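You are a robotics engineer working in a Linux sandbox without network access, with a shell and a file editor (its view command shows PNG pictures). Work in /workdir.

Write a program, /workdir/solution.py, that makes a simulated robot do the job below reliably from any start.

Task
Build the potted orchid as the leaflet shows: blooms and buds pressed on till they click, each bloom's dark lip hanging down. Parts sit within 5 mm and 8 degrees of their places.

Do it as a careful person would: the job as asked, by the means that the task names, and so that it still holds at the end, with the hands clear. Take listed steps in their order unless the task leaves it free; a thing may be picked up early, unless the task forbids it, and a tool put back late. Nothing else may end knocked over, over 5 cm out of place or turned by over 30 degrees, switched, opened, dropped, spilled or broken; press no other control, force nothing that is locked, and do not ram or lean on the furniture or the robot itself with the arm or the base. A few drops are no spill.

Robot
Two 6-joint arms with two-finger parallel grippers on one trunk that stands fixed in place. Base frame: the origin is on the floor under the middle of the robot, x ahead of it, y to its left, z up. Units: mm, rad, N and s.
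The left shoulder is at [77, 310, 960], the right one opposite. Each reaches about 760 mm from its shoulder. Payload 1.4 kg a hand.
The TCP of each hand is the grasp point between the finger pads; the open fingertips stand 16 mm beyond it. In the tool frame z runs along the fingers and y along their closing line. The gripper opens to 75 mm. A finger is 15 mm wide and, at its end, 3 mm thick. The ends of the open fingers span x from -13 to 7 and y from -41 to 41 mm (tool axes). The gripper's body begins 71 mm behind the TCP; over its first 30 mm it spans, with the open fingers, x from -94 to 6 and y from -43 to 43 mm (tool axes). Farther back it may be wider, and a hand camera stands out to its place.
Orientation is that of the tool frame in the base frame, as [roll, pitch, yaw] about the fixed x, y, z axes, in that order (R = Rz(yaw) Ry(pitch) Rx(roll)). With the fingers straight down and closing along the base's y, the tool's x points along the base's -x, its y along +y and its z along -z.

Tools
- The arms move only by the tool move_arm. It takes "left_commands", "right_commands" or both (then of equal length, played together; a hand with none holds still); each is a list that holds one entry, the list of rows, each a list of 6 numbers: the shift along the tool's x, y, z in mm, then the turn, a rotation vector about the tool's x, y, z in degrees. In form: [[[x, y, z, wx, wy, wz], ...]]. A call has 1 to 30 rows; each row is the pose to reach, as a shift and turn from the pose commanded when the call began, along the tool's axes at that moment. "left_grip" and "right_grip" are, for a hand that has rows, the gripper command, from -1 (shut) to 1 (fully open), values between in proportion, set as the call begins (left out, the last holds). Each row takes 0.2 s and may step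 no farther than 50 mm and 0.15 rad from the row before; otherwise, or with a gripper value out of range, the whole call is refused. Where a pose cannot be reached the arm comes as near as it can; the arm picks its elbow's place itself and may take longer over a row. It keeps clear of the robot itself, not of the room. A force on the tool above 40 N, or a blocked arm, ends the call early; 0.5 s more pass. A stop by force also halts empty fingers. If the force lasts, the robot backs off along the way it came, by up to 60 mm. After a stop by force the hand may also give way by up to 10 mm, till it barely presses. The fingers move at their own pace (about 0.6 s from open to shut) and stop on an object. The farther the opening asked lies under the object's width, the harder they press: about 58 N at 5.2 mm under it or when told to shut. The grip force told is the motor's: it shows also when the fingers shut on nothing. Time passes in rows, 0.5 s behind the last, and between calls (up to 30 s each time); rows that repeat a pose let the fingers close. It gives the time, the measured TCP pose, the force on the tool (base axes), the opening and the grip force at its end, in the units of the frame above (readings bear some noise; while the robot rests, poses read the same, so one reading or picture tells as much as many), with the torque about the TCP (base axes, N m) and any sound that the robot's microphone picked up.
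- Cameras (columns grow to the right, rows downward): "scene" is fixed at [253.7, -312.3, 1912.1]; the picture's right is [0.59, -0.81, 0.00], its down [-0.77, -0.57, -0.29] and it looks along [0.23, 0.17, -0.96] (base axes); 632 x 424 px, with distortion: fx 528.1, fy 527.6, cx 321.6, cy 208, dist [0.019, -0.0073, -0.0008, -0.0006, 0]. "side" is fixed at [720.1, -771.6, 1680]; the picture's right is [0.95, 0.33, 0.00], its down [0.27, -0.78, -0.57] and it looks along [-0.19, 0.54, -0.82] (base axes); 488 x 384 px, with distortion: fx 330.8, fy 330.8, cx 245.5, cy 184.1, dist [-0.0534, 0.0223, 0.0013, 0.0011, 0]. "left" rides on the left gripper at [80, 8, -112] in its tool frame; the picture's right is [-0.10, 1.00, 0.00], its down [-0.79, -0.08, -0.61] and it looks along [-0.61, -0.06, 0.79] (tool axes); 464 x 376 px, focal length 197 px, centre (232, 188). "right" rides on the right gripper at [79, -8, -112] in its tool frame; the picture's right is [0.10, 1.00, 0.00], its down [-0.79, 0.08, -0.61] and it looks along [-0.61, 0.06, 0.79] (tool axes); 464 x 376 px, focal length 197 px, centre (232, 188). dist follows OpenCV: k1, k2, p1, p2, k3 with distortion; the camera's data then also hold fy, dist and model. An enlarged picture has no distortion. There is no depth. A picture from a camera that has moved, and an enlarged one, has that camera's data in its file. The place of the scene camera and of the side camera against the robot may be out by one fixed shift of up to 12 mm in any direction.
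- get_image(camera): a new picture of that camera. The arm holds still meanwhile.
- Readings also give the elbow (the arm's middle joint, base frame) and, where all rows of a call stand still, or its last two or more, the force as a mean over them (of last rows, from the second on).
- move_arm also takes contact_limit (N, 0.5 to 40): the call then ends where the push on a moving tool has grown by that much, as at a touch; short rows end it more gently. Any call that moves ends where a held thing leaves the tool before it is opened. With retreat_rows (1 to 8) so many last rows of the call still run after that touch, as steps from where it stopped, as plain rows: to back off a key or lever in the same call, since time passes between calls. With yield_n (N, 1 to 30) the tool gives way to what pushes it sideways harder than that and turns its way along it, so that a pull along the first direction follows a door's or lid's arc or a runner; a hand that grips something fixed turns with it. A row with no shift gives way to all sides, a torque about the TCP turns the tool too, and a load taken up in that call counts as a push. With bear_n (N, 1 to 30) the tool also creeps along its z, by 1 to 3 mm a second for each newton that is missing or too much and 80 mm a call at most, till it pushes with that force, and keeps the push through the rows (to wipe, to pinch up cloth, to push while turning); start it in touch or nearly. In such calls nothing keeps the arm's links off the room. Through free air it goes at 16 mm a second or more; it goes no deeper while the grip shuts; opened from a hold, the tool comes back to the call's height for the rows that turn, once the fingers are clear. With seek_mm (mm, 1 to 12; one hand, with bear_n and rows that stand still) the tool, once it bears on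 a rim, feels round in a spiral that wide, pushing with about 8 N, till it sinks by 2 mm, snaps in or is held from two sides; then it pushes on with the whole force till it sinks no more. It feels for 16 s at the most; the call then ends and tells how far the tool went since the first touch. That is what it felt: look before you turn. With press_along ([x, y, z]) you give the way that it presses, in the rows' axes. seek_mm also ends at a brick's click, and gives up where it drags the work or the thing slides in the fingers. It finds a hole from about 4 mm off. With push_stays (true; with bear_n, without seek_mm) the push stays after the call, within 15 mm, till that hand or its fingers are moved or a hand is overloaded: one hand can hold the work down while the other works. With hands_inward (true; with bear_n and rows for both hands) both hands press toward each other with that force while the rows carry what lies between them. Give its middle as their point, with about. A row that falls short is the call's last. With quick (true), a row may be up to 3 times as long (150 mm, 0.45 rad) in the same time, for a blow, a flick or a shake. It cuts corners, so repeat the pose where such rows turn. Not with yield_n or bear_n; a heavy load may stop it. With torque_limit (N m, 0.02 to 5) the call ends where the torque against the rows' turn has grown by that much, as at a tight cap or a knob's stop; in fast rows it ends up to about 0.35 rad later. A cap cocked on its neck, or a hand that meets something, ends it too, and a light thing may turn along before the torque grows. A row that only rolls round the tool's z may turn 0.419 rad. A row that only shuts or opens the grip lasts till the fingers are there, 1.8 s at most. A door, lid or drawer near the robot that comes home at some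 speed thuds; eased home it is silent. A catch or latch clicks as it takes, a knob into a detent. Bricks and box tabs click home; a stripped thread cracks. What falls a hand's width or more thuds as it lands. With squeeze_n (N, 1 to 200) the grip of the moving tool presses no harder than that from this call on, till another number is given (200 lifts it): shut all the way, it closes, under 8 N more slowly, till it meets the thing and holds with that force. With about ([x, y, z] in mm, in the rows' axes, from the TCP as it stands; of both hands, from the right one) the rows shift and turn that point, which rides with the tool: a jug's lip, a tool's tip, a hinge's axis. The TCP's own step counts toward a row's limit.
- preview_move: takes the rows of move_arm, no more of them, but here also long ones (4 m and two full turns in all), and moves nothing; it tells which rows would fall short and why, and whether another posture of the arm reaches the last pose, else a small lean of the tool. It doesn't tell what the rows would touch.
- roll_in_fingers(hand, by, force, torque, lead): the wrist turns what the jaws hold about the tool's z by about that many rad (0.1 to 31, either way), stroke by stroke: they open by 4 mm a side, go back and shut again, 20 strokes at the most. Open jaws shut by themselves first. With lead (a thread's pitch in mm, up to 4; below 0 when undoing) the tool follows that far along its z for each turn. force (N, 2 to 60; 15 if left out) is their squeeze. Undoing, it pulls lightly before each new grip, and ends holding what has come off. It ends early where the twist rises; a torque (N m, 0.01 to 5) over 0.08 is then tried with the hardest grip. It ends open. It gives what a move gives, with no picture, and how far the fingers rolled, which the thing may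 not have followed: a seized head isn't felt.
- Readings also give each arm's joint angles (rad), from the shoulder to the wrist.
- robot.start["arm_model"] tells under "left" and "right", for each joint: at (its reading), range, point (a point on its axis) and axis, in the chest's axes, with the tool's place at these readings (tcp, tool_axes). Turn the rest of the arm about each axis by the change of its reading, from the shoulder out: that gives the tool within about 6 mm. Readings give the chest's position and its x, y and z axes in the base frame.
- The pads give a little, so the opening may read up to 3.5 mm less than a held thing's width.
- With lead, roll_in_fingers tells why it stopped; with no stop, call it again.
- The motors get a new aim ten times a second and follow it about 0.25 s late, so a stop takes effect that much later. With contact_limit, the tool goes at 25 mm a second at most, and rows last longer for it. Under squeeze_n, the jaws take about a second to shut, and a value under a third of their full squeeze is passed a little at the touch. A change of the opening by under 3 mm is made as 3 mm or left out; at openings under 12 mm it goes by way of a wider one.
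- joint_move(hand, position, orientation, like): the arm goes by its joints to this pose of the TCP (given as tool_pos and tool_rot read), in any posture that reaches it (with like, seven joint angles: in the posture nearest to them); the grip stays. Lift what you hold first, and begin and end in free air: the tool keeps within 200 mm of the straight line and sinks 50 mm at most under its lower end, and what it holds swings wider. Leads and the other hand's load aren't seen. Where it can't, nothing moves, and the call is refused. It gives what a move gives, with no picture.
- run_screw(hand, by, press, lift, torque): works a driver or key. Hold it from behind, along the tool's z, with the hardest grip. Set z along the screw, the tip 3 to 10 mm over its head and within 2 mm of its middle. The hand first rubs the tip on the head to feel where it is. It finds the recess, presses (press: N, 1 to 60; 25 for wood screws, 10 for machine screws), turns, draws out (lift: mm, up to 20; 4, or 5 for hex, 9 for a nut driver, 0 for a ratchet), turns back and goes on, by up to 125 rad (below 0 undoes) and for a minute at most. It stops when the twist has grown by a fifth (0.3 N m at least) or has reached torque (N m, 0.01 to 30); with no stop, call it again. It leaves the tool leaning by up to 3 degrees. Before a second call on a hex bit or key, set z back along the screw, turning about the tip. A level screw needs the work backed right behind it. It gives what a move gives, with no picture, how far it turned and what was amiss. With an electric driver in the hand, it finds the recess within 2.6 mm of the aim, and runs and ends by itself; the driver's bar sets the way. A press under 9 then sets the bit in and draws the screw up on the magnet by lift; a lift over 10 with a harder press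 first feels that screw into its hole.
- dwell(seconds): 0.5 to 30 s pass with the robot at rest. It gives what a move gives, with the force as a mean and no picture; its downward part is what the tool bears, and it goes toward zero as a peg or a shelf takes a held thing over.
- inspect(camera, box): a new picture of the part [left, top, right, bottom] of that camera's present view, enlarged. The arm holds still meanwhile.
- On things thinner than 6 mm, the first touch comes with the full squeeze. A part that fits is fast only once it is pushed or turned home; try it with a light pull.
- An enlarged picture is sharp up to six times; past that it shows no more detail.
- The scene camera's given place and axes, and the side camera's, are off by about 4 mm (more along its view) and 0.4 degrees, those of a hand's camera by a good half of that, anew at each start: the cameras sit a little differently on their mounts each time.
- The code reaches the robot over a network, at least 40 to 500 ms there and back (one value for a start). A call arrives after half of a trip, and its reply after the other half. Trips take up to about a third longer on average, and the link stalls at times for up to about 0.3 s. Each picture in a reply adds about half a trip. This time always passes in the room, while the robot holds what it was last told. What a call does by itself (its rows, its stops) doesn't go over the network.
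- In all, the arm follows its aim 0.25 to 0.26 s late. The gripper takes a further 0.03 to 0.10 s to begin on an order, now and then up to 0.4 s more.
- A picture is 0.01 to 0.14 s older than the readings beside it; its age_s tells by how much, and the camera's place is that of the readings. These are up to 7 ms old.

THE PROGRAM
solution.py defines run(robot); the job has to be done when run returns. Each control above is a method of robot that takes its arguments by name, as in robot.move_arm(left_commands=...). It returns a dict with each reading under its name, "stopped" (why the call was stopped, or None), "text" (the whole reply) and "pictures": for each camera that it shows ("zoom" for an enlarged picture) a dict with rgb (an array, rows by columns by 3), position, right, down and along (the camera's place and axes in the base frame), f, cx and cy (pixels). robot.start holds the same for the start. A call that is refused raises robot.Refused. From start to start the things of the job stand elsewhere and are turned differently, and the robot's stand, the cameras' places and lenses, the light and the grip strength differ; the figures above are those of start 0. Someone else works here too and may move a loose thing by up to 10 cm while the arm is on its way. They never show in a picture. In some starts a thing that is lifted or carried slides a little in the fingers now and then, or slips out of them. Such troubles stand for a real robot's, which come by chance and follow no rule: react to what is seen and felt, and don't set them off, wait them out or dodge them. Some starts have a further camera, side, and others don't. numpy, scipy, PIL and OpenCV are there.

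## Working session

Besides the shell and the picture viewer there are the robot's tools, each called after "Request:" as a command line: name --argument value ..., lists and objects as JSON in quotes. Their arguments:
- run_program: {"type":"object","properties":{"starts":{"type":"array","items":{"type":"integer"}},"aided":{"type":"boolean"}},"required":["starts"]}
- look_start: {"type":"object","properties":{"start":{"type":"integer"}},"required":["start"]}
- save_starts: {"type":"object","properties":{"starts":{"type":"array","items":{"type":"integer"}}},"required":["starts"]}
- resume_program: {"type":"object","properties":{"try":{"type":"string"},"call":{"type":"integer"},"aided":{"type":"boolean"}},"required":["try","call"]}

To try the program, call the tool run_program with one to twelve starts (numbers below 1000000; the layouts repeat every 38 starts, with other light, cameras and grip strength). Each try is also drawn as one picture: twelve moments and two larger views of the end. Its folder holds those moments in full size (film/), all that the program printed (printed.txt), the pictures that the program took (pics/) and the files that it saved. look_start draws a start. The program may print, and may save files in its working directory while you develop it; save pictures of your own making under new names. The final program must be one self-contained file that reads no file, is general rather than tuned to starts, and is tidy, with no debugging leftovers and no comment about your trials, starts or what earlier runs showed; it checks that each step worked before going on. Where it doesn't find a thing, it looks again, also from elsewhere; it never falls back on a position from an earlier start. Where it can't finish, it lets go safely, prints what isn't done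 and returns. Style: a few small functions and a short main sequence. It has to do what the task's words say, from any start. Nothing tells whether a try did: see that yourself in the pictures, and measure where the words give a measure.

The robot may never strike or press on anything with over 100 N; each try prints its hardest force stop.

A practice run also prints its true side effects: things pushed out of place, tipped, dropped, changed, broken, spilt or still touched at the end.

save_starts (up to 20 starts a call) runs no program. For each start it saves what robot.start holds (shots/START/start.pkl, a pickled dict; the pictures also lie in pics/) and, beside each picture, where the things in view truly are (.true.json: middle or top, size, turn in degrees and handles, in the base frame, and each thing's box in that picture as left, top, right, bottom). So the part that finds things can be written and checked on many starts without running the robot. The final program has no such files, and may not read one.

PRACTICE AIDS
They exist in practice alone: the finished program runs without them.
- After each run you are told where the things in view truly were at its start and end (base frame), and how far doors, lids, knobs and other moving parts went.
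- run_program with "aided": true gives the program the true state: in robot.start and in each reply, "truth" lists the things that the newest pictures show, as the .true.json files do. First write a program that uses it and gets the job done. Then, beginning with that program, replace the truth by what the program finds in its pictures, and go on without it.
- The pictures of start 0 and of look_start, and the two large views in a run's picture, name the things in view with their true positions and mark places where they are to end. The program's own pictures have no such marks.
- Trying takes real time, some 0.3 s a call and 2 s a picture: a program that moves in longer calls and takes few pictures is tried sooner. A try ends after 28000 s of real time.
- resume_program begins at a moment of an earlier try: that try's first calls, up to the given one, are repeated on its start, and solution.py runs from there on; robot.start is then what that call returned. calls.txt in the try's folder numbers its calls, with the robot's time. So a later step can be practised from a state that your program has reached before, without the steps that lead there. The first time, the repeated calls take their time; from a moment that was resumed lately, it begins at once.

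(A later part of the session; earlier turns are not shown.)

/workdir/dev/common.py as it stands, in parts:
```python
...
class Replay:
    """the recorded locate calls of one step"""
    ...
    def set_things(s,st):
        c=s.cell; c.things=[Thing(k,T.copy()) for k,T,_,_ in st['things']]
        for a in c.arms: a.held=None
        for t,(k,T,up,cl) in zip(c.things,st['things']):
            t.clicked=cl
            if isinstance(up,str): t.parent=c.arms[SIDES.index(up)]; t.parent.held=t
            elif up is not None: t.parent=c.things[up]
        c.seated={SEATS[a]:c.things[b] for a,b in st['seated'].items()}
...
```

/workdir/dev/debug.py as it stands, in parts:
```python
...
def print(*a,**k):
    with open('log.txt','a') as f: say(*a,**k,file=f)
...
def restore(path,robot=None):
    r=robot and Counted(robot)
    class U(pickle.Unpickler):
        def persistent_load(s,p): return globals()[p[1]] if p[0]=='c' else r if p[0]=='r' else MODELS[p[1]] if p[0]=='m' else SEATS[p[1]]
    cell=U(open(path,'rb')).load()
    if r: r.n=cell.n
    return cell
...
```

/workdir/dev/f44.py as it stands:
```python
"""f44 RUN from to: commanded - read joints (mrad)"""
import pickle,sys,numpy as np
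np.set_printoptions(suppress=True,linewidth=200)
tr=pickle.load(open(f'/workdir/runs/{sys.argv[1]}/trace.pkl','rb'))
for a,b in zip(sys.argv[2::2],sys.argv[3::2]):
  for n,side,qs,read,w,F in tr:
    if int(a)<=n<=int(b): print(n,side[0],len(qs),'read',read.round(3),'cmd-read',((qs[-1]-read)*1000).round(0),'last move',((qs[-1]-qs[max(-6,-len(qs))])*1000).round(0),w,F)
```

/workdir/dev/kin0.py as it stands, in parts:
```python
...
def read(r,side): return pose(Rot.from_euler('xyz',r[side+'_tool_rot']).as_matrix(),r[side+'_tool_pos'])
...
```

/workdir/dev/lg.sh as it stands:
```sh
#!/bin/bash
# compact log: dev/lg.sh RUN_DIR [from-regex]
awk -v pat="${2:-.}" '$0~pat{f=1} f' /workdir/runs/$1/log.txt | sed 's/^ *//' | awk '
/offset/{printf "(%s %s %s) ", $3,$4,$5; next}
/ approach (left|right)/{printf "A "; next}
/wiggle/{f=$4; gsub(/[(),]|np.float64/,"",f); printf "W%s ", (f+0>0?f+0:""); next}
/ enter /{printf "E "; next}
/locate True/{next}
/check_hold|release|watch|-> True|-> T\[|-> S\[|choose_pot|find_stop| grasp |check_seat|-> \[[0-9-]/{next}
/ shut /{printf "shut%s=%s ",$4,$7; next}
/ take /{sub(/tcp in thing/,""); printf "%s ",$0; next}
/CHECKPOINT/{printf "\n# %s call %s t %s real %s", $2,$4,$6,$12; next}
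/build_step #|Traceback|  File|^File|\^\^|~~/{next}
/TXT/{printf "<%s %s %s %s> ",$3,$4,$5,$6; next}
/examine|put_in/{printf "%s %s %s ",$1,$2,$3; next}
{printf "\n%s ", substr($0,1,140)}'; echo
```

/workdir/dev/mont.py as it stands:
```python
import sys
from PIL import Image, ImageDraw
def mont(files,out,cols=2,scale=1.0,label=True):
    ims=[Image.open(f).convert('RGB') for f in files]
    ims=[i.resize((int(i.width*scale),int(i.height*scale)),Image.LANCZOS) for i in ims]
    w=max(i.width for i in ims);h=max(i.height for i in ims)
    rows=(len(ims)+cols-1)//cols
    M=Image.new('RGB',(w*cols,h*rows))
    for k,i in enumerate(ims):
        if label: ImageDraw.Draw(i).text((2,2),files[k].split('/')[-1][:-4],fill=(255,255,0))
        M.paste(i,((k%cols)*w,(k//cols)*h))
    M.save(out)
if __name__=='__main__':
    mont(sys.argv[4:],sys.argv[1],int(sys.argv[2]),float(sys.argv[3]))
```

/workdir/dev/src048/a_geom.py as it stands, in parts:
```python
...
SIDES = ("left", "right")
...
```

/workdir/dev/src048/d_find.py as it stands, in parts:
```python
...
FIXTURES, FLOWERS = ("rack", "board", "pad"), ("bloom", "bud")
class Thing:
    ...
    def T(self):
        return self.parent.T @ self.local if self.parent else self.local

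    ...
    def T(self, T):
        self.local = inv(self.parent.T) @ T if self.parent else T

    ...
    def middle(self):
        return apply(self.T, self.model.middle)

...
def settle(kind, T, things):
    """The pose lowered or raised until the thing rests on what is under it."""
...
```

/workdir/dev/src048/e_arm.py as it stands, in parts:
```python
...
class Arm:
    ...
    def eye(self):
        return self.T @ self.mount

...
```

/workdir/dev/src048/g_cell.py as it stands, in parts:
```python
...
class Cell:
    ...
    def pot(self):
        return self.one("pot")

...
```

```bash
cd /workdir; dev/lg.sh 048_start29 | awk -F'[][|]' '$2>=690 && $2<=1200' | cut -c1-900
```

```text
[832|2096] TROUBLE the bloom doesn't go in 
[832|2096] free_hands 
[834|2103] find_spare_place left 
[834|2103] lay_down left T[476. 369. 754.] E 
[842|2139] search [862|2156] examine left A E shut20=42.1 [873|2190] take left bloom  [-6.1 -1.2 17.4] z [ 0.67 -0.01 -0.74] y [-0. -1.  0.] tilt 14 
[873|2190] lift left [876|2200] put_in left (2.5 18.6 4.2deg) A (0.9 10.1 0.5deg) W (1.3 8.4 1.0deg) W (0.2 3.6 2.2deg) 
[889|2227] pinch #9 bloom bloom@[507  42 967] 0 
[889|2227] TROUBLE no hand gets to pinch the bloom 
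[889|2227] ease_off [left,right] #9 bloom T[477. -70. 783.] (0.2 3.6 2.2deg) (0.2 3.6 2.2deg) 
[890|2231] pinch #9 bloom bloom@[508  42 966] 1 
[890|2231] TROUBLE no hand gets to pinch the bloom 
[890|2231] pinch #9 bloom bloom@[508  42 966] 2 
[890|2231] TROUBLE no hand gets to pinch the bloom 
[890|2231] pinch #9 bloom bloom@[508  42 966] 3 
[890|2231] TROUBLE no hand gets to pinch the bloom (0.2 3.9 3.6deg) 
[896|2242] pinch #9 bloom bloom@[502  46 965] 0 A E <heard: snap  > shut34=26.5 
[906|2274] -> [right] cpu 1.3 (2.0 -0.1 29.4deg) 
[907|2274] regrip #9 bloom A E shut20=42.6 [914|2296] take right bloom  [-2.6 -0.3 20.2] z [-0.1   0.04 -0.99] y [-0.33 -0.94 -0.  ] tilt 89 [914|2296] put_in right (0.6 0.1 1.9deg) 
[917|2303] pinch #9 bloom bloom@[502  46 964] 0 
[917|2303] TROUBLE no hand gets to pinch the bloom (0.2 0.1 1.6deg) 
# c_build_step10 call 921 t 2313 real 2531[921|2313] examine left A E shut20=42.6 [933|2349] take left bloom  [ 0.9  0.  24.8] z [-0. -0. -1.] y [-0.64  0.77 -0.  ] tilt 2 
[933|2349] lift left [936|2359] put_in left (6.6 29.0 1.6deg) A (0.3 11.2 0.4deg) W (1.4 9.0 0.9deg) W (0.4 5.5 0.9deg) W (0.9 2.0 1.3deg) 
[953|2395] pinch #10 bloom bloom@[ 518   69 1014] 0 A E <heard: snap  > shut34=26.6 
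[962|2420] -> [right] cpu 1.3 (0.1 0.9 0.9deg) 
[966|2425] move_aside bud@[279 178 747] S[401. 402. 745.] [966|2425] examine left A E shut25=14.6 [976|2455] take left bud  [ 7.1  0.8 16.8] z [-0.99  0.   -0.11] y [ 0.  1. -0.] tilt 4 
[976|2455] lift left 
[978|2458] lay_down left T[401. 402. 745.] E [985|2474] examine left A E shut25=14.6 [997|2499] take left bud  [ 8.1  0.1 21.5] z [-0.74  0.01 -0.67] y [-0.01  1.    0.01] tilt 30 
[997|2499] lift left [1000|2507] put_in left (0.5 27.7 0.3deg) A (1.9 11.3 4.6deg) A (2.2 9.2 0.8deg) (5.9 33.2 4.3deg) A (6.6 9.9 1.3deg) A (6.5 8.1 2.1deg) (6.8 13.0 2.9deg) A (7.2 11.9 2.6deg) A (6.1 8.7 1.6deg) 
[1040|2590] TROUBLE the bud doesn't go in 
[1040|2590] free_hands 
[1043|2600] find_spare_place left 
[1043|2600] lay_down left T[370. 135. 753.] E 
[1051|2631] search [1071|2648] examine left A E shut25=14.8 [1083|2683] take left bud  [ 8.1  5.7 19.4] z [-0.66  0.02 -0.75] y [0.02 1.   0.02] tilt 37 
[1083|2683] lift left [1086|2692] put_in left (1.0 19.1 8.0deg) A (1.7 10.5 2.1deg) A (0.2 10.8 1.4deg) W (1.1 6.1 1.8deg) W (1.8 0.9 1.3deg) 
[1102|2725] pinch #11 bud bud@[531 103 989] 0 
[1105|2737] locate False tall spike 0.61 [-0.1 -0.4 -4.6  0.5  0.1  0.4] bud 0.00 [ 1.6  1.9 -2.6 -0.5 -0.1  0.4] A E <heard: snap  > shut34=33.2 
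[1111|2755] -> [right] cpu 2.1 (0.2 -0.4 0.3deg) 
# c_build_step12 call 1115 t 2761 real 3088[1115|2761] examine right A E shut45=8.3 [1125|2787] take right short spike  [ 46.  112.2  12.2] z [-0.51 -0.29 -0.81] y [ 0.5  -0.87 -0.  ] tilt 35 
[1125|2787] lift right [1129|2802] put_in right (9.1 53.6 2.4deg) A (0.8 38.4 0.6deg) W (3.9 35.8 1.2deg) (4.1 45.0 1.2deg) A (2.5 41.3 0.3deg) A (1.1 39.5 0.2deg) W (2.0 32.5 0.8deg) W4 (1.8 14.3 3.0deg) W2 (2.0 1.2 1.7deg) (0.4 1.4 1.0deg) 
[1165|2864] move_aside bloom@[440 281 751] S[365. 172. 748.] [1165|2864] examine left A E shut20=42.7 [1177|2894] take left bloom  [-1.9 -1.4 21.3] z [-0.01  0.31 -0.95] y [-1.   -0.01  0.  ] tilt 20 
[1177|2894] lift left 
[1179|2897] lay_down left T[365. 172. 748.] E <stopped in row 1> 
[1186|2912] TROUBLE the left arm fell short: stopped in row 1 (left hand): the force on the tool passed its limit at 40 N (the readings are  
[1186|2912] free_hands 
[1189|2930] search [1209|2946] examine left A E shut20=42.1 [1219|2978] take left bloom  [-0.5 -0.1 22.7] z [-0.   -0.01 -1.  ] y [-0.98 -0.17  0.01] tilt 2 
```

```bash
cd /workdir; awk -F'[][|]' '$2>=745 && $2<=832' runs/048_start29/log.txt | grep "approach\|offset\|wiggle\|locate\|take" | cut -c1-170 | sed 's/  */ /g' | tail -62;  awk -F'[][|]' '$2>=1179 && $2<=1186' runs/048_start29/log.txt | cut -c1-150; awk -F'[][|]' '$2>=1280 && $2<=1288' runs/048_start31/log.txt | cut -c1-150; python dev/f44.py 048_start29 1182 1187; python dev/f44.py 048_start31 1283 1289;  python dev/mont.py /tmp/m.png 2 0.7 runs/048_start29/f090[5-9].jpg runs/048_start29/f091[5-9].jpg runs/048_start29/f092[01].jpg  $(ls runs/048_start29/f10[23]*.jpg | sed -n 2p)
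```

```text
 [746|1935] approach left miss [-1.7 0.7 -1.4] 1.1deg F [-9.2, 2.1, 2.6]
 [748|1935] locate True tall spike 0.79 [ 1. -0.8 0.7 -0.3 0.3 0. ] bloom 0.91 [ 0.1 0. -0.1 0.2 0.1 0.2]
 [748|1935] offset 1.9 11.8 0.8deg [-1.2 -1.4 11.8 -0.6 0.1 0.5]
 [749|1941] wiggle left (0,) miss [ 1.3 -0.8 1.3] 0.6deg F [-8.4, 3.5, 1.9]
 [751|1941] locate True tall spike 0.71 [ 0. 0. 0.1 0. -2.1 -0.4] bloom 0.77 [ 0.1 -0.1 -0.1 -0.2 -0.2 -0.1]
 [751|1941] offset 0.3 6.5 2.0deg [-0.3 0.1 6.5 0.3 1.9 0.4]
 [752|1948] wiggle left (0,) miss [-1.5 -1.3 1.9] 1.6deg F [-9.9, 3.5, 2.3]
 [754|1948] locate True tall spike 0.76 [-0.2 -0.1 -0.2 0.6 -2.8 -0.7] bloom 0.80 [-0. -0. 0. 0. -0. -0.]
 [754|1948] offset 0.1 5.4 2.2deg [-0. 0.1 5.4 0.9 2. 0.4]
 [755|1955] wiggle left (0,) miss [0.1 0.3 1.7] 1.5deg F [-12.1, 1.6, 0.8]
 [757|1955] locate True tall spike 0.70 [-1.4 0. -1.9 0.1 -2.2 -0.4] bloom 0.77 [-0.1 -0. -0. -0.1 0.3 -0. ]
 [757|1955] offset 0.1 5.3 2.3deg [0.1 0.1 5.3 1.1 2.1 0.1]
 [761|1961] locate True tall spike 0.73 [-1. 1.4 1. -0.2 5.5 0.1] bloom 0.92 [ 0.2 -0.1 -0.1 -0.4 -1. -0.2]
 [761|1961] offset 0.2 7.4 5.0deg [-0.2 0.1 7.4 2.1 -4.5 -0.9]
 [765|1967] locate True tall spike 0.83 [-0.8 -1. -1.1 0.3 -1. 1.1] bloom 0.82 [-0.1 0. 0.3 0. -0.1 -0. ]
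 [765|1967] offset 3.2 20.6 5.8deg [ 1.2 3. 20.6 3.6 -3.7 -2.6]
 [768|1977] approach left miss [ 1. -0.4 0.8] 0.9deg F [-9.2, 1.9, 2.0]
 [770|1977] locate True tall spike 0.79 [ 2. -0.5 0.3 -0.1 -0.1 0.3] bloom 0.89 [ 0.1 0. -0.1 0. -0.1 0. ]
 [770|1977] offset 3.0 9.3 1.2deg [-0.4 2.9 9.3 0.9 0.1 -0.7]
 [774|1982] locate True tall spike 0.81 [-0.6 1. -0.7 0.3 -0. -0. ] bloom 0.83 [ 0.1 -0. -0.2 -0.1 -0.1 -0.1]
 [774|1982] offset 5.2 18.6 1.6deg [-0.4 5.2 18.6 1.2 -0.1 -1. ]
 [777|1992] approach left miss [ 0.3 -0.2 1.1] 0.5deg F [-9.2, 2.6, 1.4]
 [779|1992] locate True tall spike 0.79 [ 0.9 -0.8 0.6 -0.3 0.1 0.1] bloom 0.90 [-0.1 0. 0.1 0.1 0.1 0.1]
 [779|1992] offset 2.9 10.2 0.9deg [ 0.3 2.8 10.2 0.9 0. -0.2]
 [782|2001] approach left miss [ 0.1 -0.1 0.5] 0.9deg F [-8.9, 2.2, 2.0]
 [784|2001] locate True tall spike 0.79 [-0.1 -0.2 0.3 -0. 0.1 -0.1] bloom 0.91 [ 0.2 -0. -0.2 -0.1 -0.2 -0.1]
 [784|2001] offset 1.9 9.6 0.8deg [ 0.8 1.7 9.6 0.7 -0.2 -0.4]
 [785|2008] wiggle left (0,) miss [ 1.2 -0.7 0.6] 0.2deg F [-9.0, 2.9, 1.5]
 [787|2008] locate True tall spike 0.71 [-0.2 0.2 -1.7 -0.3 -1.5 -0.3] bloom 0.79 [-0.3 0. 0.3 0.1 0.2 -0. ]
 [787|2008] offset 0.8 8.5 2.0deg [0.4 0.7 8.5 0.6 1.9 0.2]
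 [788|2015] wiggle left (0,) miss [ 0.9 -0.7 0.3] 0.6deg F [-9.7, 1.4, 1.0]
 [790|2015] locate True tall spike 0.75 [-0.2 0.2 1.1 0.3 -3.1 -0.6] bloom 0.83 [ 0.2 0. -0.3 0. -0.1 0. ]
 [790|2015] offset 0.1 4.7 3.0deg [-0.1 0. 4.7 0.1 3. 0.3]
 [791|2021] wiggle left (0,) miss [0.6 0.4 0.2] 0.7deg F [-11.3, 2.7, 1.4]
 [793|2021] locate True tall spike 0.68 [-1.6 -0.2 -1.4 -0.1 -2.2 -0.6] bloom 0.81 [-0. -0. -0. -0. 0. 0.]
 [793|2021] offset 0.1 4.4 2.2deg [-0.1 0.1 4.4 0.7 2.1 0.1]
 [797|2028] locate True tall spike 0.76 [ 0.1 1.3 0.5 -0.7 7.1 1. ] bloom 0.90 [ 0.1 -0. -0.2 -0.2 -0. -0.1]
 [797|2028] offset 0.1 7.2 5.6deg [-0. -0.1 7.2 2.1 -5. -1.6]
 [801|2034] locate True tall spike 0.86 [-2.5 -0.9 -0.3 1.1 -2.1 0.1] bloom 0.82 [-0.1 0. 0.2 0. 0.2 0. ]
 [801|2034] offset 4.8 20.0 3.4deg [ 3.9 2.8 20. 1.5 -2.6 -1.6]
 [804|2044] approach left miss [-0.3 -0.3 -1.6] 0.1deg F [-9.2, 2.3, 1.5]
 [806|2044] locate True tall spike 0.77 [ 2.5 -0.5 0.1 0. -0.4 0.3] bloom 0.89 [-0. 0. 0.1 0. -0.1 -0.1]
 [806|2044] offset 2.7 11.5 0.7deg [-2.7 -0.6 11.5 -0.1 0.4 -0.5]
 [807|2050] wiggle left (0,) miss [0.1 0.7 0.4] 0.2deg F [-9.1, 2.4, 2.6]
 [809|2050] locate True tall spike 0.71 [ 0.4 0.3 -1.7 -0.1 -1.4 -0. ] bloom 0.81 [-0.1 0. 0.1 0.1 -0. 0. ]
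 [809|2050] offset 2.7 9.2 1.5deg [-2.7 -0.2 9.2 0.5 1.4 0. ]
 [810|2057] wiggle left (0,) miss [0.5 0.3 0.2] 0.6deg F [-8.7, 2.7, 1.5]
 [812|2057] locate True tall spike 0.73 [ 0.2 -0.1 -0.6 0.2 -3.6 -0.5] bloom 0.78 [ 0. -0. -0.1 -0.1 0.1 0. ]
 [812|2057] offset 3.3 9.3 3.5deg [-3.2 -1. 9.3 0.2 3.5 0.2]
 [813|2063] wiggle left (0,) miss [-0.2 0.5 0.8] 0.5deg F [-13.2, 1.2, 0.8]
 [815|2063] locate True tall spike 0.72 [-0.6 -0.4 -0.7 -0.1 -3.4 -0.8] bloom 0.77 [ 0.2 -0. -0.3 -0. -0.2 0. ]
 [815|2063] offset 2.9 9.3 2.8deg [-2.9 -0.5 9.3 0.5 2.7 0.8]
 [819|2069] locate True tall spike 0.83 [-0.2 1.5 2.3 -0.8 6.1 1.1] bloom 0.88 [ 0.1 -0. -0.1 0. -0. -0.1]
 [819|2069] offset 2.1 8.8 4.4deg [-1.5 1.4 8.8 2.2 -3.7 -0.8]
 [823|2075] locate True tall spike 0.77 [ 0.2 -0.2 -0.3 0.2 -0.4 0.1] bloom 0.85 [-0.2 0. 0.3 0.1 0.2 0.1]
 [823|2075] offset 8.6 17.9 5.9deg [-6.3 5.8 17.9 4.6 -3.2 -1.8]
 [826|2085] approach left miss [-0.3 -0.4 -1.2] 0.3deg F [-10.4, 1.0, 1.8]
 [828|2085] locate True tall spike 0.76 [ 0.6 -0.7 0.9 -0.3 0.2 -0.1] bloom 0.91 [-0. 0. -0. 0. 0.1 -0.1]
 [828|2085] offset 1.7 10.6 0.3deg [ 1. -1.4 10.6 -0. -0.1 0.2]
 [829|2092] wiggle left (0,) miss [ 1.8 -0.9 2.5] 0.4deg F [-8.5, 2.1, 2.4]
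 [831|2092] locate True tall spike 0.74 [-0.5 -0.1 -0.2 0.4 -2.4 -0.8] bloom 0.80 [-0.1 0. 0.1 0.1 0.1 0. ]
 [831|2092] offset 0.2 6.0 2.7deg [-0.1 0.1 6. 0. 2.5 0.9]
   [1179|2897] locate True bloom 0.83 [ 0.2 -1.  -0.6 -0.  -1.2 -1.6]
  [1179|2897] lay_down left T[365. 172. 748.]
   [1180|2902] check_hold left
    [1181|2902] locate True bloom 0.85 [ 0.  -0.3  0.2 -0.1 -0.1 -0.1]
   [1184|2909] enter left  miss [-0.2  1.   3.3] 0.3deg F [-2.3, 1.7, 12.1]
   [1184|2909] release left
  [1185] TXT stopped in row 1 (left hand): the force on the tool passed its limit at 40 N (the readings are from after the stop); the commanded pose i
    [1186|2912] TROUBLE the left arm fell short: stopped in row 1 (left hand): the force on the tool passed its limit at 40 N (the readings are from a
[1186|2912] free_hands
  [1280|3234] locate True bloom 0.90 [-0.6  0.1 -0.2 -0.   0.1  0.4]
 [1280|3234] find_spare_place right
  [1280|3234] -> T[ 536. -471.  740.] cpu 13.9
 [1280|3234] lay_down right T[ 536. -471.  740.]
  [1282|3259] check_hold right
   [1283|3259] locate True bloom 0.88 [ 0.1 -0.1  0.1 -0.  -0.  -0.1]
  [1286|3266] enter right  miss [ 2.3 -4.   4.4] 1.4deg F [-4.5, 3.1, 9.9]
  [1286|3266] release right
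  [1287] TXT stopped in row 1 (right hand): the force on the tool passed its limit at 40 N (the readings are from after the stop); the commanded pose 
   [1288|3269] TROUBLE the right arm fell short: stopped in row 1 (right hand): the force on the tool passed its limit at 40 N (the readings are from 
[1288|3269] search
1182 l 12 read [0.413 0.537 2.029 0.439 1.826 1.055] cmd-read [ 10.  30.  11. -25.  15.  11.] last move [  1.  38.  10. -47.   1.   1.] 42.7 [-0.7, 0.6, 6.4]
1183 l 2 read [0.413 0.54  2.025 0.443 1.827 1.055] cmd-read [  9.  38.  18. -43.  14.  10.] last move [0. 0. 0. 0. 0. 0.] 42.7 [-2.0, 0.1, 9.6]
1184 l 2 read [0.414 0.54  2.028 0.439 1.829 1.057] cmd-read [  8.  49.  18. -51.  12.   8.] last move [0. 0. 0. 0. 0. 0.] 42.7 [-2.3, 1.7, 12.1]
1186 l 1 read [0.414 0.553 2.03  0.421 1.831 1.056] cmd-read [  8.  36.  16. -33.  10.   9.] last move [0. 0. 0. 0. 0. 0.] 62.6 [0.0, -0.6, 1.0]
1187 l 30 read [-0.61  -0.901  2.289  1.133  1.56   0.083] cmd-read [ -5.  -4.  12.  15. -15. -12.] last move [-113. -149.   29.   67.  -30. -108.] 62.7 [3.4, -1.8, 3.6]
1284 r 12 read [-0.34   0.883  1.516  0.256  1.56  -0.056] cmd-read [ -3.  38.   1.  -9. -20. -14.] last move [  0.  30.   6. -36.  -0.  -1.] 42.6 [-4.1, 1.1, 8.0]
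1285 r 2 read [-0.34   0.885  1.515  0.25   1.56  -0.056] cmd-read [ -3.  45.   4. -14. -20. -14.] last move [0. 0. 0. 0. 0. 0.] 42.6 [-5.2, 1.1, 8.3]
1286 r 3 read [-0.341  0.887  1.516  0.238  1.559 -0.057] cmd-read [ -1.  52.   4. -12. -19. -13.] last move [ 0.  5.  0. -5.  0.  0.] 42.6 [-4.5, 3.1, 9.9]
1288 r 1 read [-0.337  0.891  1.516  0.232  1.552 -0.056] cmd-read [ -5.  48.   4.  -6. -12. -14.] last move [0. 0. 0. 0. 0. 0.] 56.3 [0.6, 0.0, 0.3]
1289 r 30 read [-0.604 -0.896  2.298  1.155  1.619  0.012] cmd-read [ 0. -7. 13. 16. -2. -5.] last move [ -28. -184.   75.   98.    6.    6.] 56.3 [3.2, 2.9, 3.4]
```

View /tmp/m.png

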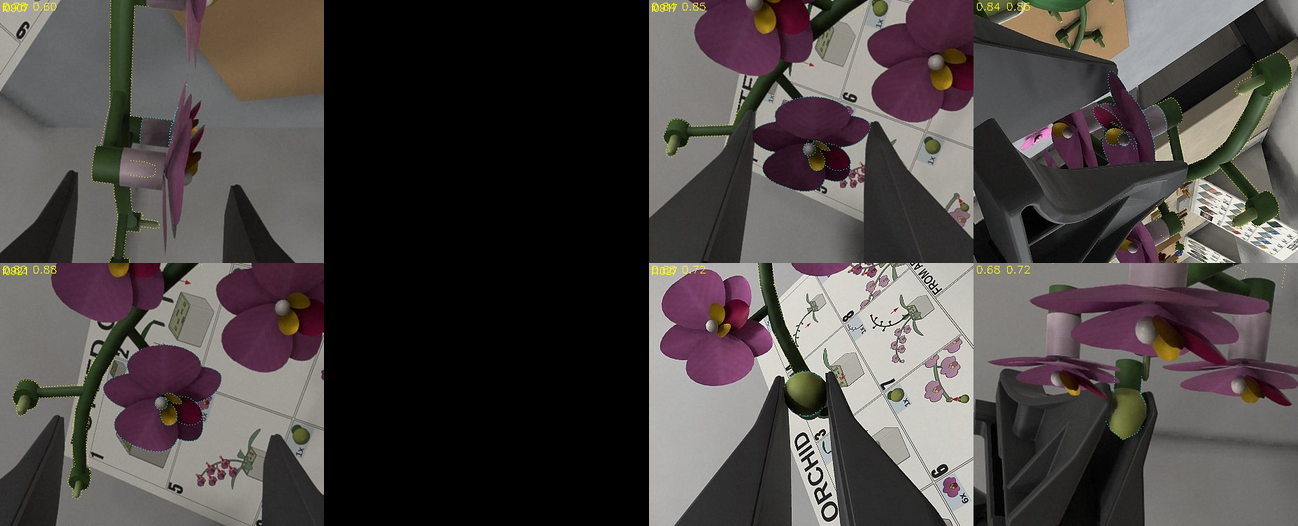

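```bash
cd /workdir; export OMP_NUM_THREADS=1 OPENBLAS_NUM_THREADS=1; cat > dev/f46.py <<'E'
"""seen height of resting things"""
exec(open('/workdir/dev/common.py').read())
allr=[];all0=[]
for d in sorted(sum((glob.glob(f'/workdir/runs/{p}_start*') for p in sys.argv[1:]),[])):
    r=Replay(d.split('/')[-1],-1); cell=r.cell; data={s:[] for s in SIDES}; p0=restore(d+'/c_place_pot.pkl').pot.middle
    for st in r.states:
        if 'examine' not in st['stack'] or not st['ok']: continue
        r.set_things(st); thing=cell.things[st['idx'][0]]; thing.T=st['after'][0]
        if thing.kind not in FLOWERS: continue
        dz=thing.T[2,3]-settle(thing.kind,thing.T,cell.things)[2,3]
        data[st['views'][0][1]].append((*thing.middle[:2],dz))
    for s in SIDES:
        D=np.array(data[s]).reshape(-1,3)
        if len(D)<3: continue
        A=np.c_[np.ones(len(D))*1.5,(D[:,:2]-p0[:2])*0.012]; res=[]
        for i in range(len(D)):
            p=np.linalg.solve(A[:i].T@A[:i]/4+np.eye(3),A[:i].T@D[:i,2]/4); res.append(D[i,2]-A[i]@p)
        allr+=res; all0+=list(D[:,2])
        print(d[-2:],s[0],' '.join('%.0f'%v for v in D[:,2]),' -> ',' '.join('%.0f'%v for v in res),(p*[1.5,12,12]).round(1))
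print(np.mean(all0),np.std(all0),np.percentile(np.abs(all0),[50,90]),np.percentile(np.abs(allr),[50,90]))
E
python dev/f46.py 045 047 048; cat dev/src/f_space.py | sed -n 1,75p
```

```text
24 l 5 5 4 3 2 2 1 4 3 3 4 3 5  ->  5 0 1 -1 -1 -2 -0 0 0 0 4 -1 2 [ 1.  -8.4  1.7]
24 r 3 2 2 7 5 3  ->  3 -0 0 3 -1 -1 [ 0.1 -2.7 -9.2]
58 l 3 4 2 2 2 2 0 2  ->  3 1 -1 -0 -0 0 -3 -0 [ 0.4 -2.6  5.3]
58 r 1 2 1  ->  1 2 1 [ 0.6  1.  -4.5]
59 l 2 6 8 6 4 4 5 6 3 3 5 2 6 4 4 5  ->  2 5 2 1 -1 0 0 -1 -0 -1 0 -1 0 0 -0 -0 [  0.4 -11.3   9.2]
59 r 1 2 0 2 1 3 1  ->  1 2 -1 2 0 2 -1 [ 0.7 -2.5 -1.9]
61 l 5 3 5 3 2 3 4 5 3 3 3 3  ->  5 -0 1 -1 0 -1 4 2 -0 -1 -0 -0 [ 0.8 -9.3  3.6]
61 r 4 1 -0 3 3 3  ->  4 2 -1 1 1 0 [  0.6 -10.7  -0. ]
28 l 5 7 5 3 3 2 4 1 5 2 3 3 3 3  ->  5 1 1 -1 -1 2 0 -1 0 -2 -1 -2 -2 -2 [ 0.3 -4.8  6.2]
28 r 12 5 1 6 5  ->  12 -6 -5 -1 0 [  0.1 -18.4  -7.5]
63 l 3 9 5 4 5 6 16 5 3 5 2 4 4 7 7 6  ->  3 6 -1 -1 -1 1 9 -2 0 -0 1 -2 0 -1 3 -0 [  0.7 -19.1   5.9]
63 r 11 3 4 4 1 2 2 0 1 3 3 1 1 3 2 1 2  ->  11 -6 -3 1 -1 0 0 -2 -1 1 1 -0 -0 1 0 -1 0 [  0.8 -20.6   3. ]
64 l 3 1 5 1 1 1 1 2 -0 3 2 1 2 1 0 1 2  ->  3 -0 3 -1 -0 -0 -0 -1 -1 5 0 -0 0 0 -0 -1 0 [-0.1 -7.1  1.9]
64 r 1 0 1 3 2  ->  1 -0 0 1 -0 [ 0.  -0.5 -3.6]
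65 l 2 9 1 2 10 2 2 2 1 2 1  ->  2 7 -3 -3 8 -5 -2 -1 -3 -1 -2 [  0.7 -10.7   0.9]
65 r 4 5 0 5 2 5  ->  4 1 -2 2 -2 1 [-0.3 -3.6 -7.1]
29 l 2 10 10 9 9 8 4 6 6 8 5 6 7 3 6 5 4 5 4 5 3  ->  2 7 -0 -0 -0 1 -1 -0 -1 1 -1 -0 -2 -2 0 -0 -1 -0 -1 0 -1 [ 0.2 -5.4 14.1]
29 r 1 2 3 6 3 2  ->  1 1 1 3 -1 -2 [-0.  -2.6 -8.2]


# ---------------------------------------------------------------- keeping clear

ROBOT_BOXES = [((-300, -450, 0), (180, 450, 874)), ((-90, -50, 0), (20, 50, 1800)), ((-300, 500, 0), (215, 1000, 920)),
               ((0, 240, 0), (125, 360, 1010)), ((0, -360, 0), (125, -240, 1010))]
ROOM = 14.0  # mm kept free around an arm that travels
LINK_ROOM = 17.0  # mm more kept between a link and the things or the other arm
BALL_SIZES = np.array([3.5, 8, 12, 18, 38, LINK])


def box_distance(points, low, high):
    out = np.maximum(np.asarray(low) - points, points - np.asarray(high))
    return np.linalg.norm(np.maximum(out, 0), axis=-1) + np.minimum(out.max(-1), 0)


def past_robot(eyes, point):
    """Whether the lines of sight from some places to a point miss the robot's stand."""
    rays = point + np.multiply.outer(np.linspace(0.1, 1, 12), eyes - point)
    return np.all([box_distance(rays, *corners).min(0) > 0 for corners in ROBOT_BOXES], 0)


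def gap_to(tree, balls, enough):
    """The gap between each ball and some points, counted up to a limit."""
    gaps = np.full(balls.shape[:-1], float(enough))
    for group in balls[..., 3] < 10, balls[..., 3] >= 10:
        part = balls[group]
        gaps[group] = tree.query(part[:, :3], distance_upper_bound=part[:, 3].max(initial=0) + enough)[0] - part[:, 3]
    return np.minimum(gaps, enough)


class Space:
    """The table, the robot's stand, some things and perhaps the balls of another arm, none smaller than berth, as obstacles."""

    def __init__(self, table, things, balls=None, margin=0.0, berth=12.0):
        self.table, self.margin = table, margin
        self.stand, self.flat = [(np.eye(4), *corners) for corners in ROBOT_BOXES], [(np.eye(4), (*table[0], 0), (*table[1], TABLE))]
        self.flat += [(inv(t.T), t.model.vertices.min(0), t.model.vertices.max(0)) for t in things if t.kind in FIXTURES]
        self.trees = [(cKDTree(np.concatenate([np.zeros((1, 3))] + [t.skin for t in things if t.kind not in FIXTURES + ("leaflet",)])), 0)]
        self.trees += [(cKDTree(t.skin), 15) for t in things if t.kind == "leaflet"]
        if balls is not None:
            sizes = np.maximum(BALL_SIZES[np.searchsorted(BALL_SIZES, balls[:, 3])], berth)
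            self.trees += [(cKDTree(balls[sizes == size, :3]), size) for size in set(sizes)]

    def clearance(self, balls, enough=25.0, furniture=True):
        """For sets of balls (n, k, 4), the least gap of each to the obstacles, counted up to a limit."""
        links, balls = balls[..., 3:] == LINK, balls + [0, 0, 0, self.margin]
        wide = balls + [0, 0, 0, LINK_ROOM]
        guarded = np.where(links, wide, balls)
        gaps = np.min([gap_to(tree, wide if thick == LINK else guarded, enough + thick) - thick for tree, thick in self.trees], 0)
        low, back = balls[..., 2] - balls[..., 3] < TABLE + 30 + enough, balls[..., 0] - balls[..., 3] < 215 + enough
        for boxes, near, spare in ((self.flat, low, 0), (self.stand, back, self.margin + 8)) if furniture else ():
            for T, *corners in boxes:
                gaps[near] = np.minimum(gaps[near], box_distance(apply(T, balls[near, :3]), *corners) - balls[near, 3] + spare)
        return gaps.min(1)

    def room(self, arm, poses, width, load=None, enough=ROOM):
        """For tool poses: the clearance of the arm, or a number far below zero where it can't reach."""
        qs, margin = arm.kin.inverse(poses)
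        gaps = np.full(len(qs), -99.0)
        reached = np.flatnonzero(margin > 0.045)
        for part in np.array_split(reached, len(reached) // 400 + 1) if len(reached) else ():
            gaps[part] = self.clearance(arm.balls(qs[part], np.broadcast_to(width, len(qs))[part], load), enough)
        return gaps


def travel(a, b):
    return np.linalg.norm((a - b) * LEVER, axis=-1)


def waypoints(arm, ends, n=500):
    """Joint angles to try on the way: behind and above its ends at first, then farther and farther afield."""
    rng = np.random.default_rng(0)
    near = [shift(z=up) @ T @ shift(z=-back) for up, back in ((0, 50), (50, 0), (70, 70), (0, 120), (150, 0)) for T in arm.kin.chain(ends)[0]]
    qs, margin = arm.kin.inverse(np.array(near))Traceback (most recent call last):
  File "/workdir/dev/f46.py", line 5, in <module>
    r=Replay(d.split('/')[-1],-1); cell=r.cell; data={s:[] for s in SIDES}; p0=restore(d+'/c_place_pot.pkl').pot.middle
  File "<string>", line 66, in __init__
  File "<string>", line 40, in restore
FileNotFoundError: [Errno 2] No such file or directory: '/workdir/runs/048_start30/c_build_step00.pkl'
```

```bash
cd /workdir; dev/lg.sh 048_start32 | sed -n '/c_build_step18/,/c_review/p' | cut -c1-600 | grep -v "free_hands\|find_spare\| lift"; python dev/mont.py /tmp/m.png 2 0.7 $(ls runs/048_start32/f14[3-5]*.jpg | tail -2) $(ls runs/048_start32/f149[5-9].jpg runs/048_start32/f150[0-2].jpg runs/048_start32/f153[5-9].jpg runs/048_start32/f154[01].jpg runs/048_start32/f1613.jpg runs/048_start32/f1656.jpg)
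```

```text
# c_build_step18 call 1337 t 3557 real 4080
[1337|3556] move_aside bud@[ 556 -546  747] S[ 437. -318.  753.] [1337|3556] examine right A E shut25=14.4 [1347|3604] take right bud  [ 9.1 -1.3 21.4] z [-0.99  0.01  0.11] y [-0.01 -1.    0.  ] tilt 16 
[1349|3607] lay_down right T[ 437. -318.  753.] E [1358|3635] examine right A E shut25=14.4 [1368|3660] take right bud  [ 9.2  0.8 19.3] z [-0.92  0.   -0.4 ] y [ 0.  1. -0.] tilt 13 
[1457|3816] TROUBLE the right arm fell short: out of reach 
build_step: the right arm fell short: out of reach 
[1460|3829] lay_down right T[ 526. -559.  745.] 
[1463|3845] TROUBLE a place is beyond the right arm's reach 
[1463|3845] TROUBLE a hand finds no way to lay down what it holds 
build_step: a hand finds no way to lay down what it holds 
[1464|3845] lay_down right T[ 437. -446.  753.] E 
[1470|3872] search [1479|3872] examine right A E shut25=14.4 [1491|3910] take right bud  [ 9.9 -2.6 17.2] z [-0.99 -0.01 -0.1 ] y [-0.01  1.    0.  ] tilt 5 
[1498|3930] locate False short spike 0.02 [ 0. -0.  0. -0. -0. -0.] bud 0.86 [ 0.4 -0.   0.4 -0.3 -0.2 -0.1] 
[1501|3936] locate False short spike 0.04 [ 0. -0.  0. -0. -0. -0.] bud 0.80 [-0.   0.   0.   0.2 -0.   0. ] (2.4 30.5 0.5deg) 
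[1502|3940] TROUBLE the bud isn't seen at its seat 
build_step: the bud isn't seen at its seat 
[1504|3946] lay_down right T[ 469. -453.  753.] E 
[1510|3971] search [1519|3971] examine right A E shut25=14.6 [1530|4007] take right bud  [ 8.9 -1.5 18.8] z [-0.88  0.24 -0.4 ] y [0.26 0.97 0.  ] tilt 16 
[1537|4028] locate False short spike 0.03 [ 0. -0.  0.  0. -0. -0.] bud 0.83 [-0.3  0.2 -1.2 -1.  -3.1  0.4] 
[1540|4038] locate False short spike 0.03 [ 0. -0.  0.  0. -0. -0.] bud 0.81 [-0.1 -0.  -0.2  0.2  0.1 -0.2] (1.4 28.2 3.2deg) 
[1541|4041] TROUBLE the bud isn't seen at its seat 
build_step: the bud isn't seen at its seat 
[1544|4049] lay_down right T[ 481. -334.  753.] E 
[1550|4077] search [1559|4077] examine right 
[1563|4105] TROUBLE a bud isn't where it was 
build_step: a bud isn't where it was 
[1565|4114] search [1574|4114] examine right 
[1578|4141] TROUBLE a bud isn't where it was 
build_step: a bud isn't where it was 
[1580|4151] search [1589|4151] examine right A E shut25=8.8 [1602|4192] take right bud  [11.3 -0.2  6.1] z [-0.99 -0.   -0.11] y [-0.    1.    0.01] tilt 4 
[1609|4214] locate False short spike 0.01 [ 0. -0.  0.  0. -0. -0.] bud 0.81 [-0.3  0.1 -0.4  0.1 -1.5 -0.1] 
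[1612|4220] locate False short spike 0.01 [ 0. -0.  0. -0. -0.  0.] bud 0.88 [ 0.1  0.2  0.1  0.7  0.5 -0.3] (2.4 30.5 0.6deg) 
[1613|4223] TROUBLE the bud isn't seen at its seat 
build_step: the bud isn't seen at its seat 
[1616|4232] lay_down right T[ 453. -330.  753.] E 
[1623|4259] search [1632|4259] examine right A E shut25=14.4 [1643|4305] take right bud  [11.3 -1.4 19.2] z [-0.92  0.25 -0.31] y [ 0.27  0.96 -0.  ] tilt 14 
[1651|4328] locate False short spike 0.34 [-0. -0.  0. -0.  0. -0.] bud 0.82 [-2.9  0.3 -0.5 -0.3  5.6 -0.2] 
[1655|4339] locate False short spike 0.38 [ 0. -0.  0. -0. -0.  0.] bud 0.72 [-0.2  0.1 -0.4  0.7 -0.3  0.4] (2.6 29.4 5.8deg) 
[1656|4343] TROUBLE the bud isn't seen at its seat 
build_step: the bud isn't seen at its seat 
# c_review call 1656 t 4343 real 5050
# c_build_step18b call 1725 t 4562 real 5233[1725|4562] examine right A E 
[1737|4590] TROUBLE the fingers missed a bud 
build_step: the fingers missed a bud 
[1740|4606] search [1749|4606] examine right A E shut25=14.6 [1761|4641] take right bud  [11.6 -4.8 21.4] z [-0.92 -0.01 -0.4 ] y [-0.02  1.    0.01] tilt 14 
[1781|4687] pinch #18 bud bud@[ 373 -249  967] 0 A E <heard: snap  > shut34=42.8 
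[1792|4716] -> [left] cpu 1.6 (0.2 0.3 1.9deg) 
# c_withdrawb call 1796 t 4722 real 5439
The orchid is built. ls: cannot access 'runs/048_start32/f1613.jpg': No such file or directory
ls: cannot access 'runs/048_start32/f1656.jpg': No such file or directory
```

View /tmp/m.png

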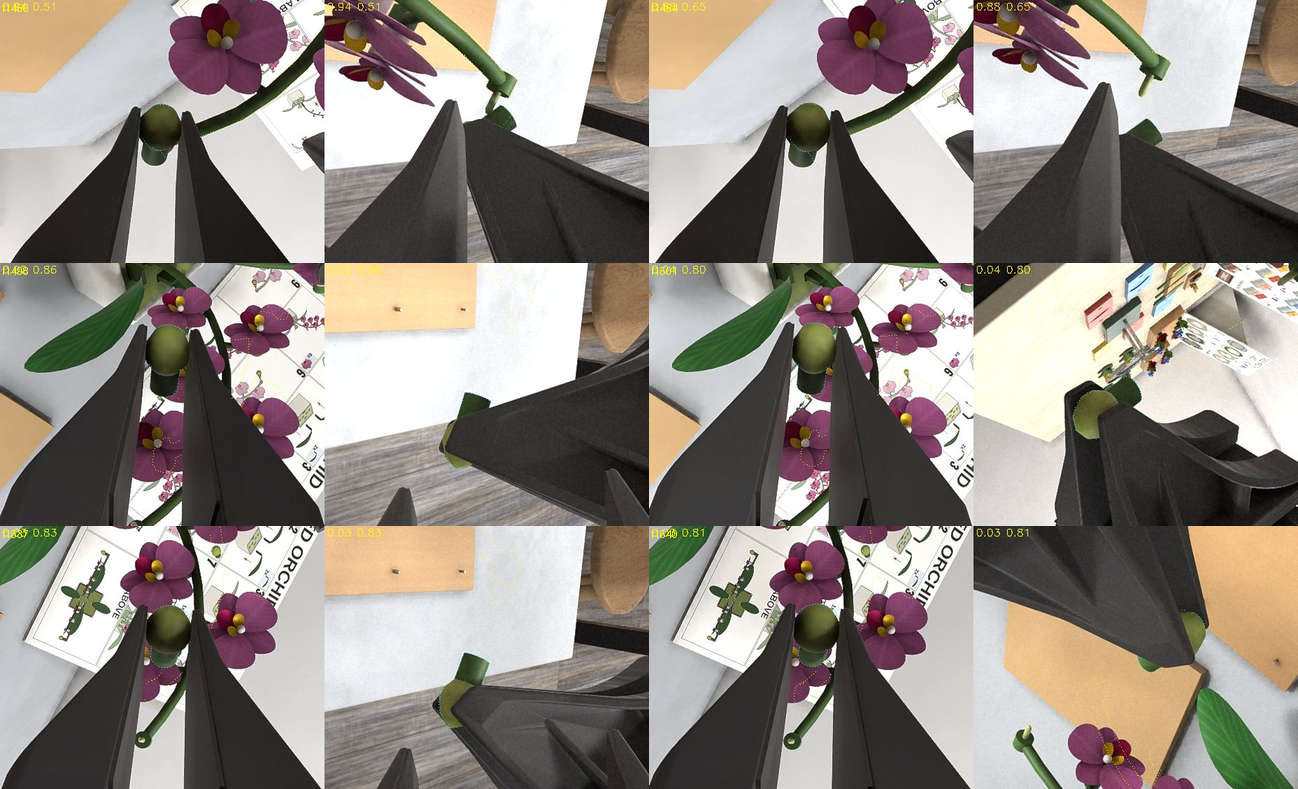

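```bash
cd /workdir; export OMP_NUM_THREADS=1 OPENBLAS_NUM_THREADS=1; dev/lg.sh 048_start32 | grep "^\[1368.*put_in" | cut -c1-900; awk -F'[][|]' '$2>=1446 && $2<=1470' runs/048_start32/log.txt | cut -c1-150; python dev/f44.py 048_start32 1451 1470 | cut -c1-200; sed -n 1454,1470p runs/048_start32/calls.txt | tr '\n' ';'; python dev/mont.py /tmp/m.png 3 0.8 runs/048_start32/f146*.jpg
```

```text
[1368|3660] lift right [1371|3669] put_in right (5.1 29.8 3.9deg) A (2.0 9.9 0.5deg) A (0.6 11.2 0.5deg) W (1.1 8.4 0.9deg) W (1.0 8.6 2.1deg) W (2.8 3.4 7.1deg) (2.5 2.4 11.1deg) (2.6 2.9 16.5deg) (2.4 3.1 17.2deg) (2.8 3.4 18.0deg) (3.0 3.6 18.5deg) (3.2 3.8 19.1deg) (3.6 4.0 19.7deg) (4.4 4.2 20.5deg) (4.2 4.5 21.2deg) (7.0 6.3 34.6deg) (7.5 6.6 35.4deg) (8.0 6.8 36.1deg) (16.3 47.9 28.2deg) A (1.5 12.3 0.9deg) W (6.1 5.1 18.2deg) (13.4 19.0 33.4deg) <right hand out of> (11.1 23.6 21.3deg) 
  [1447|3796] locate True short spike 0.92 [0.9 0.4 0.3 0.2 0.7 0. ] bud 0.53 [ 0.1  0.2 -0.   0.3 -0.8  0. ]
  [1447|3796]    offset 1.5 12.3 0.9deg [-1.5 -0.1 12.3  0.1 -0.9 40.2]
  [1448|3803] wiggle right (0,) miss [0.  0.2 0.3] 0.3deg F [-5.4, 0.3, -2.2]
  [1450|3803] locate True short spike 0.94 [ 0.5 -0.6 -0.4  0.1  0.   0.2] bud 0.51 [  2.7   4.6   0.8  16.6  -7.4 -14.3]
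  [1450|3803]    offset 6.1 5.1 18.2deg [-1.5  5.9  5.1 18.3 -1.3 25.2]
  [1454|3809] locate True short spike 0.88 [0.1 0.1 0.5 0.3 0.  0.2] bud 0.65 [  2.    4.8   0.8  14.9  -4.7 -15.2]
  [1454|3809]    offset 13.4 19.0 33.4deg [-1.  13.4 19.  33.5 -1.   9.3]
  [1455] TXT right hand out of reach, approached as far as the arm can: row 6 (row 6: the arm would meet the other arm; short by 2.0 mm and 0.07 rad)
  [1456|3815]    offset 11.1 23.6 21.3deg [10.3  4.  23.6 21.5 -0.7 22. ]
  [1457|3816] TROUBLE the right arm fell short: out of reach
[1457|3816] free_hands
 [1459|3829] check_hold right
  [1460|3829] locate True bud 0.70 [ -4.8  -5.5   4.5 -26.3  16.4 -15.1]
 [1460|3829] find_spare_place right
  [1460|3829] -> T[ 526. -559.  745.] cpu 4.6
 [1460|3829] lay_down right T[ 526. -559.  745.]
  [1462|3845] check_hold right
   [1463|3845] locate True bud 0.75 [  3.1  -3.3   1.3 -13.7 -10.2  12.1]
  [1463|3845] TROUBLE a place is beyond the right arm's reach
 [1463|3845] TROUBLE a hand finds no way to lay down what it holds
[1463|3845] free_hands
 [1463|3845] check_hold right
  [1464|3845] locate True bud 0.74 [ 0.1  0.1  0.1  0.2 -0.2 -0. ]
 [1464|3845] find_spare_place right
  [1464|3845] -> T[ 437. -446.  753.] cpu 4.6
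 [1464|3845] lay_down right T[ 437. -446.  753.]
  [1465|3857] check_hold right
   [1466|3857] locate True bud 0.74 [ 0.1 -0.   0.5 -0.1 -0.6  0.4]
  [1467|3861] enter right  miss [-1.1  0.2 -1.4] 0.3deg F [-1.5, 1.4, 4.3]
  [1467|3861] release right
[1470|3872] search
1451 r 2 read [ 0.271 -0.452  2.405  0.279  1.77   1.023] cmd-read [ 4.  7. -7. -3.  9.  3.] last move [0. 0. 0. 0. 0. 0.] 14.4 [1.8, 2.4, 1.6]
1452 r 9 read [ 0.324 -0.494  2.415  0.32   1.816  1.066] cmd-read [12. -9. 17. 17. 15.  9.] last move [ 31. -27.   9.  26.  22.  22.] 14.4 [5.4, -0.6, 2.8]
1456 r 18 read [ 0.338 -0.282  2.149  0.693  1.874  1.144] cmd-read [ -12.  549. -633.  582.   22.  120.] last move [-16.  19. -24. -31.  40. -39.] 14.4 [-2.9, -2.8, -0.3]
1457 r 4 read [ 0.351 -0.29   2.155  0.712  1.911  1.169] cmd-read [ 18. -13.  16.  -8.  -3.   2.] last move [ 17. -13.   9.  10.   7.  15.] 14.4 [5.1, -3.7, 2.8]
1459 l 46 read [-0.603 -0.896  2.29   1.069  1.564  0.052] cmd-read [-14.  -8.  20.  15.   4.   9.] last move [-135. -130.   87.   68.   20.  167.] 52.8 [2.2, -1.2, 5.2]
1462 r 40 read [-0.83   0.948  2.055 -1.057  0.347 -1.388] cmd-read [  7.  28. -22. -27.  11.  16.] last move [ 135.   84.  -86. -193.  131.  204.] 14.4 [-3.9, 2.0, 5.2]
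1465 r 22 read [-0.06   0.528  2.691 -1.166  2.088 -0.534] cmd-read [  5. -23.   9. -17.  17.  10.] last move [142. -44. 109. -42. 322. 156.] 14.4 [3.4, -1.8, -5.9]
1467 r 10 read [-0.07   0.665  2.668 -1.268  2.075 -0.529] cmd-read [ -4.  12. -13. -10.  -8.  11.] last move [ -2.  68. -15. -46.  -4.   3.] 14.4 [-1.5, 1.4, 4.3]
1468 r 1 read [-0.071  0.666  2.666 -1.278  2.08  -0.529] cmd-read [ -3.  11. -11.  -1. -13.  11.] last move [0. 0. 0. 0. 0. 0.] 34.4 [-1.4, 1.9, 5.4]
1469 r 9 read [ 0.029  0.529  2.783 -1.211  2.163 -0.458] cmd-read [  4. -23.   9.  20.   9.   5.] last move [ 64. -93.  78.  43.  52.  45.] 34.4 [2.7, -2.9, -7.5]
1470 r 29 read [-0.616 -0.911  2.316  0.984  1.497  0.038] cmd-read [ 5. -9. 16. -0. -2. 12.] last move [ -47. -119.   27.  116.  -48.   37.] 34.4 [2.1, 1.3, 3.3]
1454 3811.0 s inspect;1455 3813.9 s move_arm;1456 3815.1 s joint_move;1457 3816.9 s move_arm;1458 3823.5 s move_arm;1459 3829.7 s move_arm;1460 3830.1 s inspect;1461 3840.6 s move_arm;1462 3845.7 s move_arm;1463 3846.1 s inspect;1464 3847.0 s inspect;1465 3857.4 s move_arm;1466 3857.9 s inspect;1467 3861.1 s move_arm;1468 3862.5 s move_arm;1469 3865.3 s move_arm;1470 3872.3 s move_arm;
```

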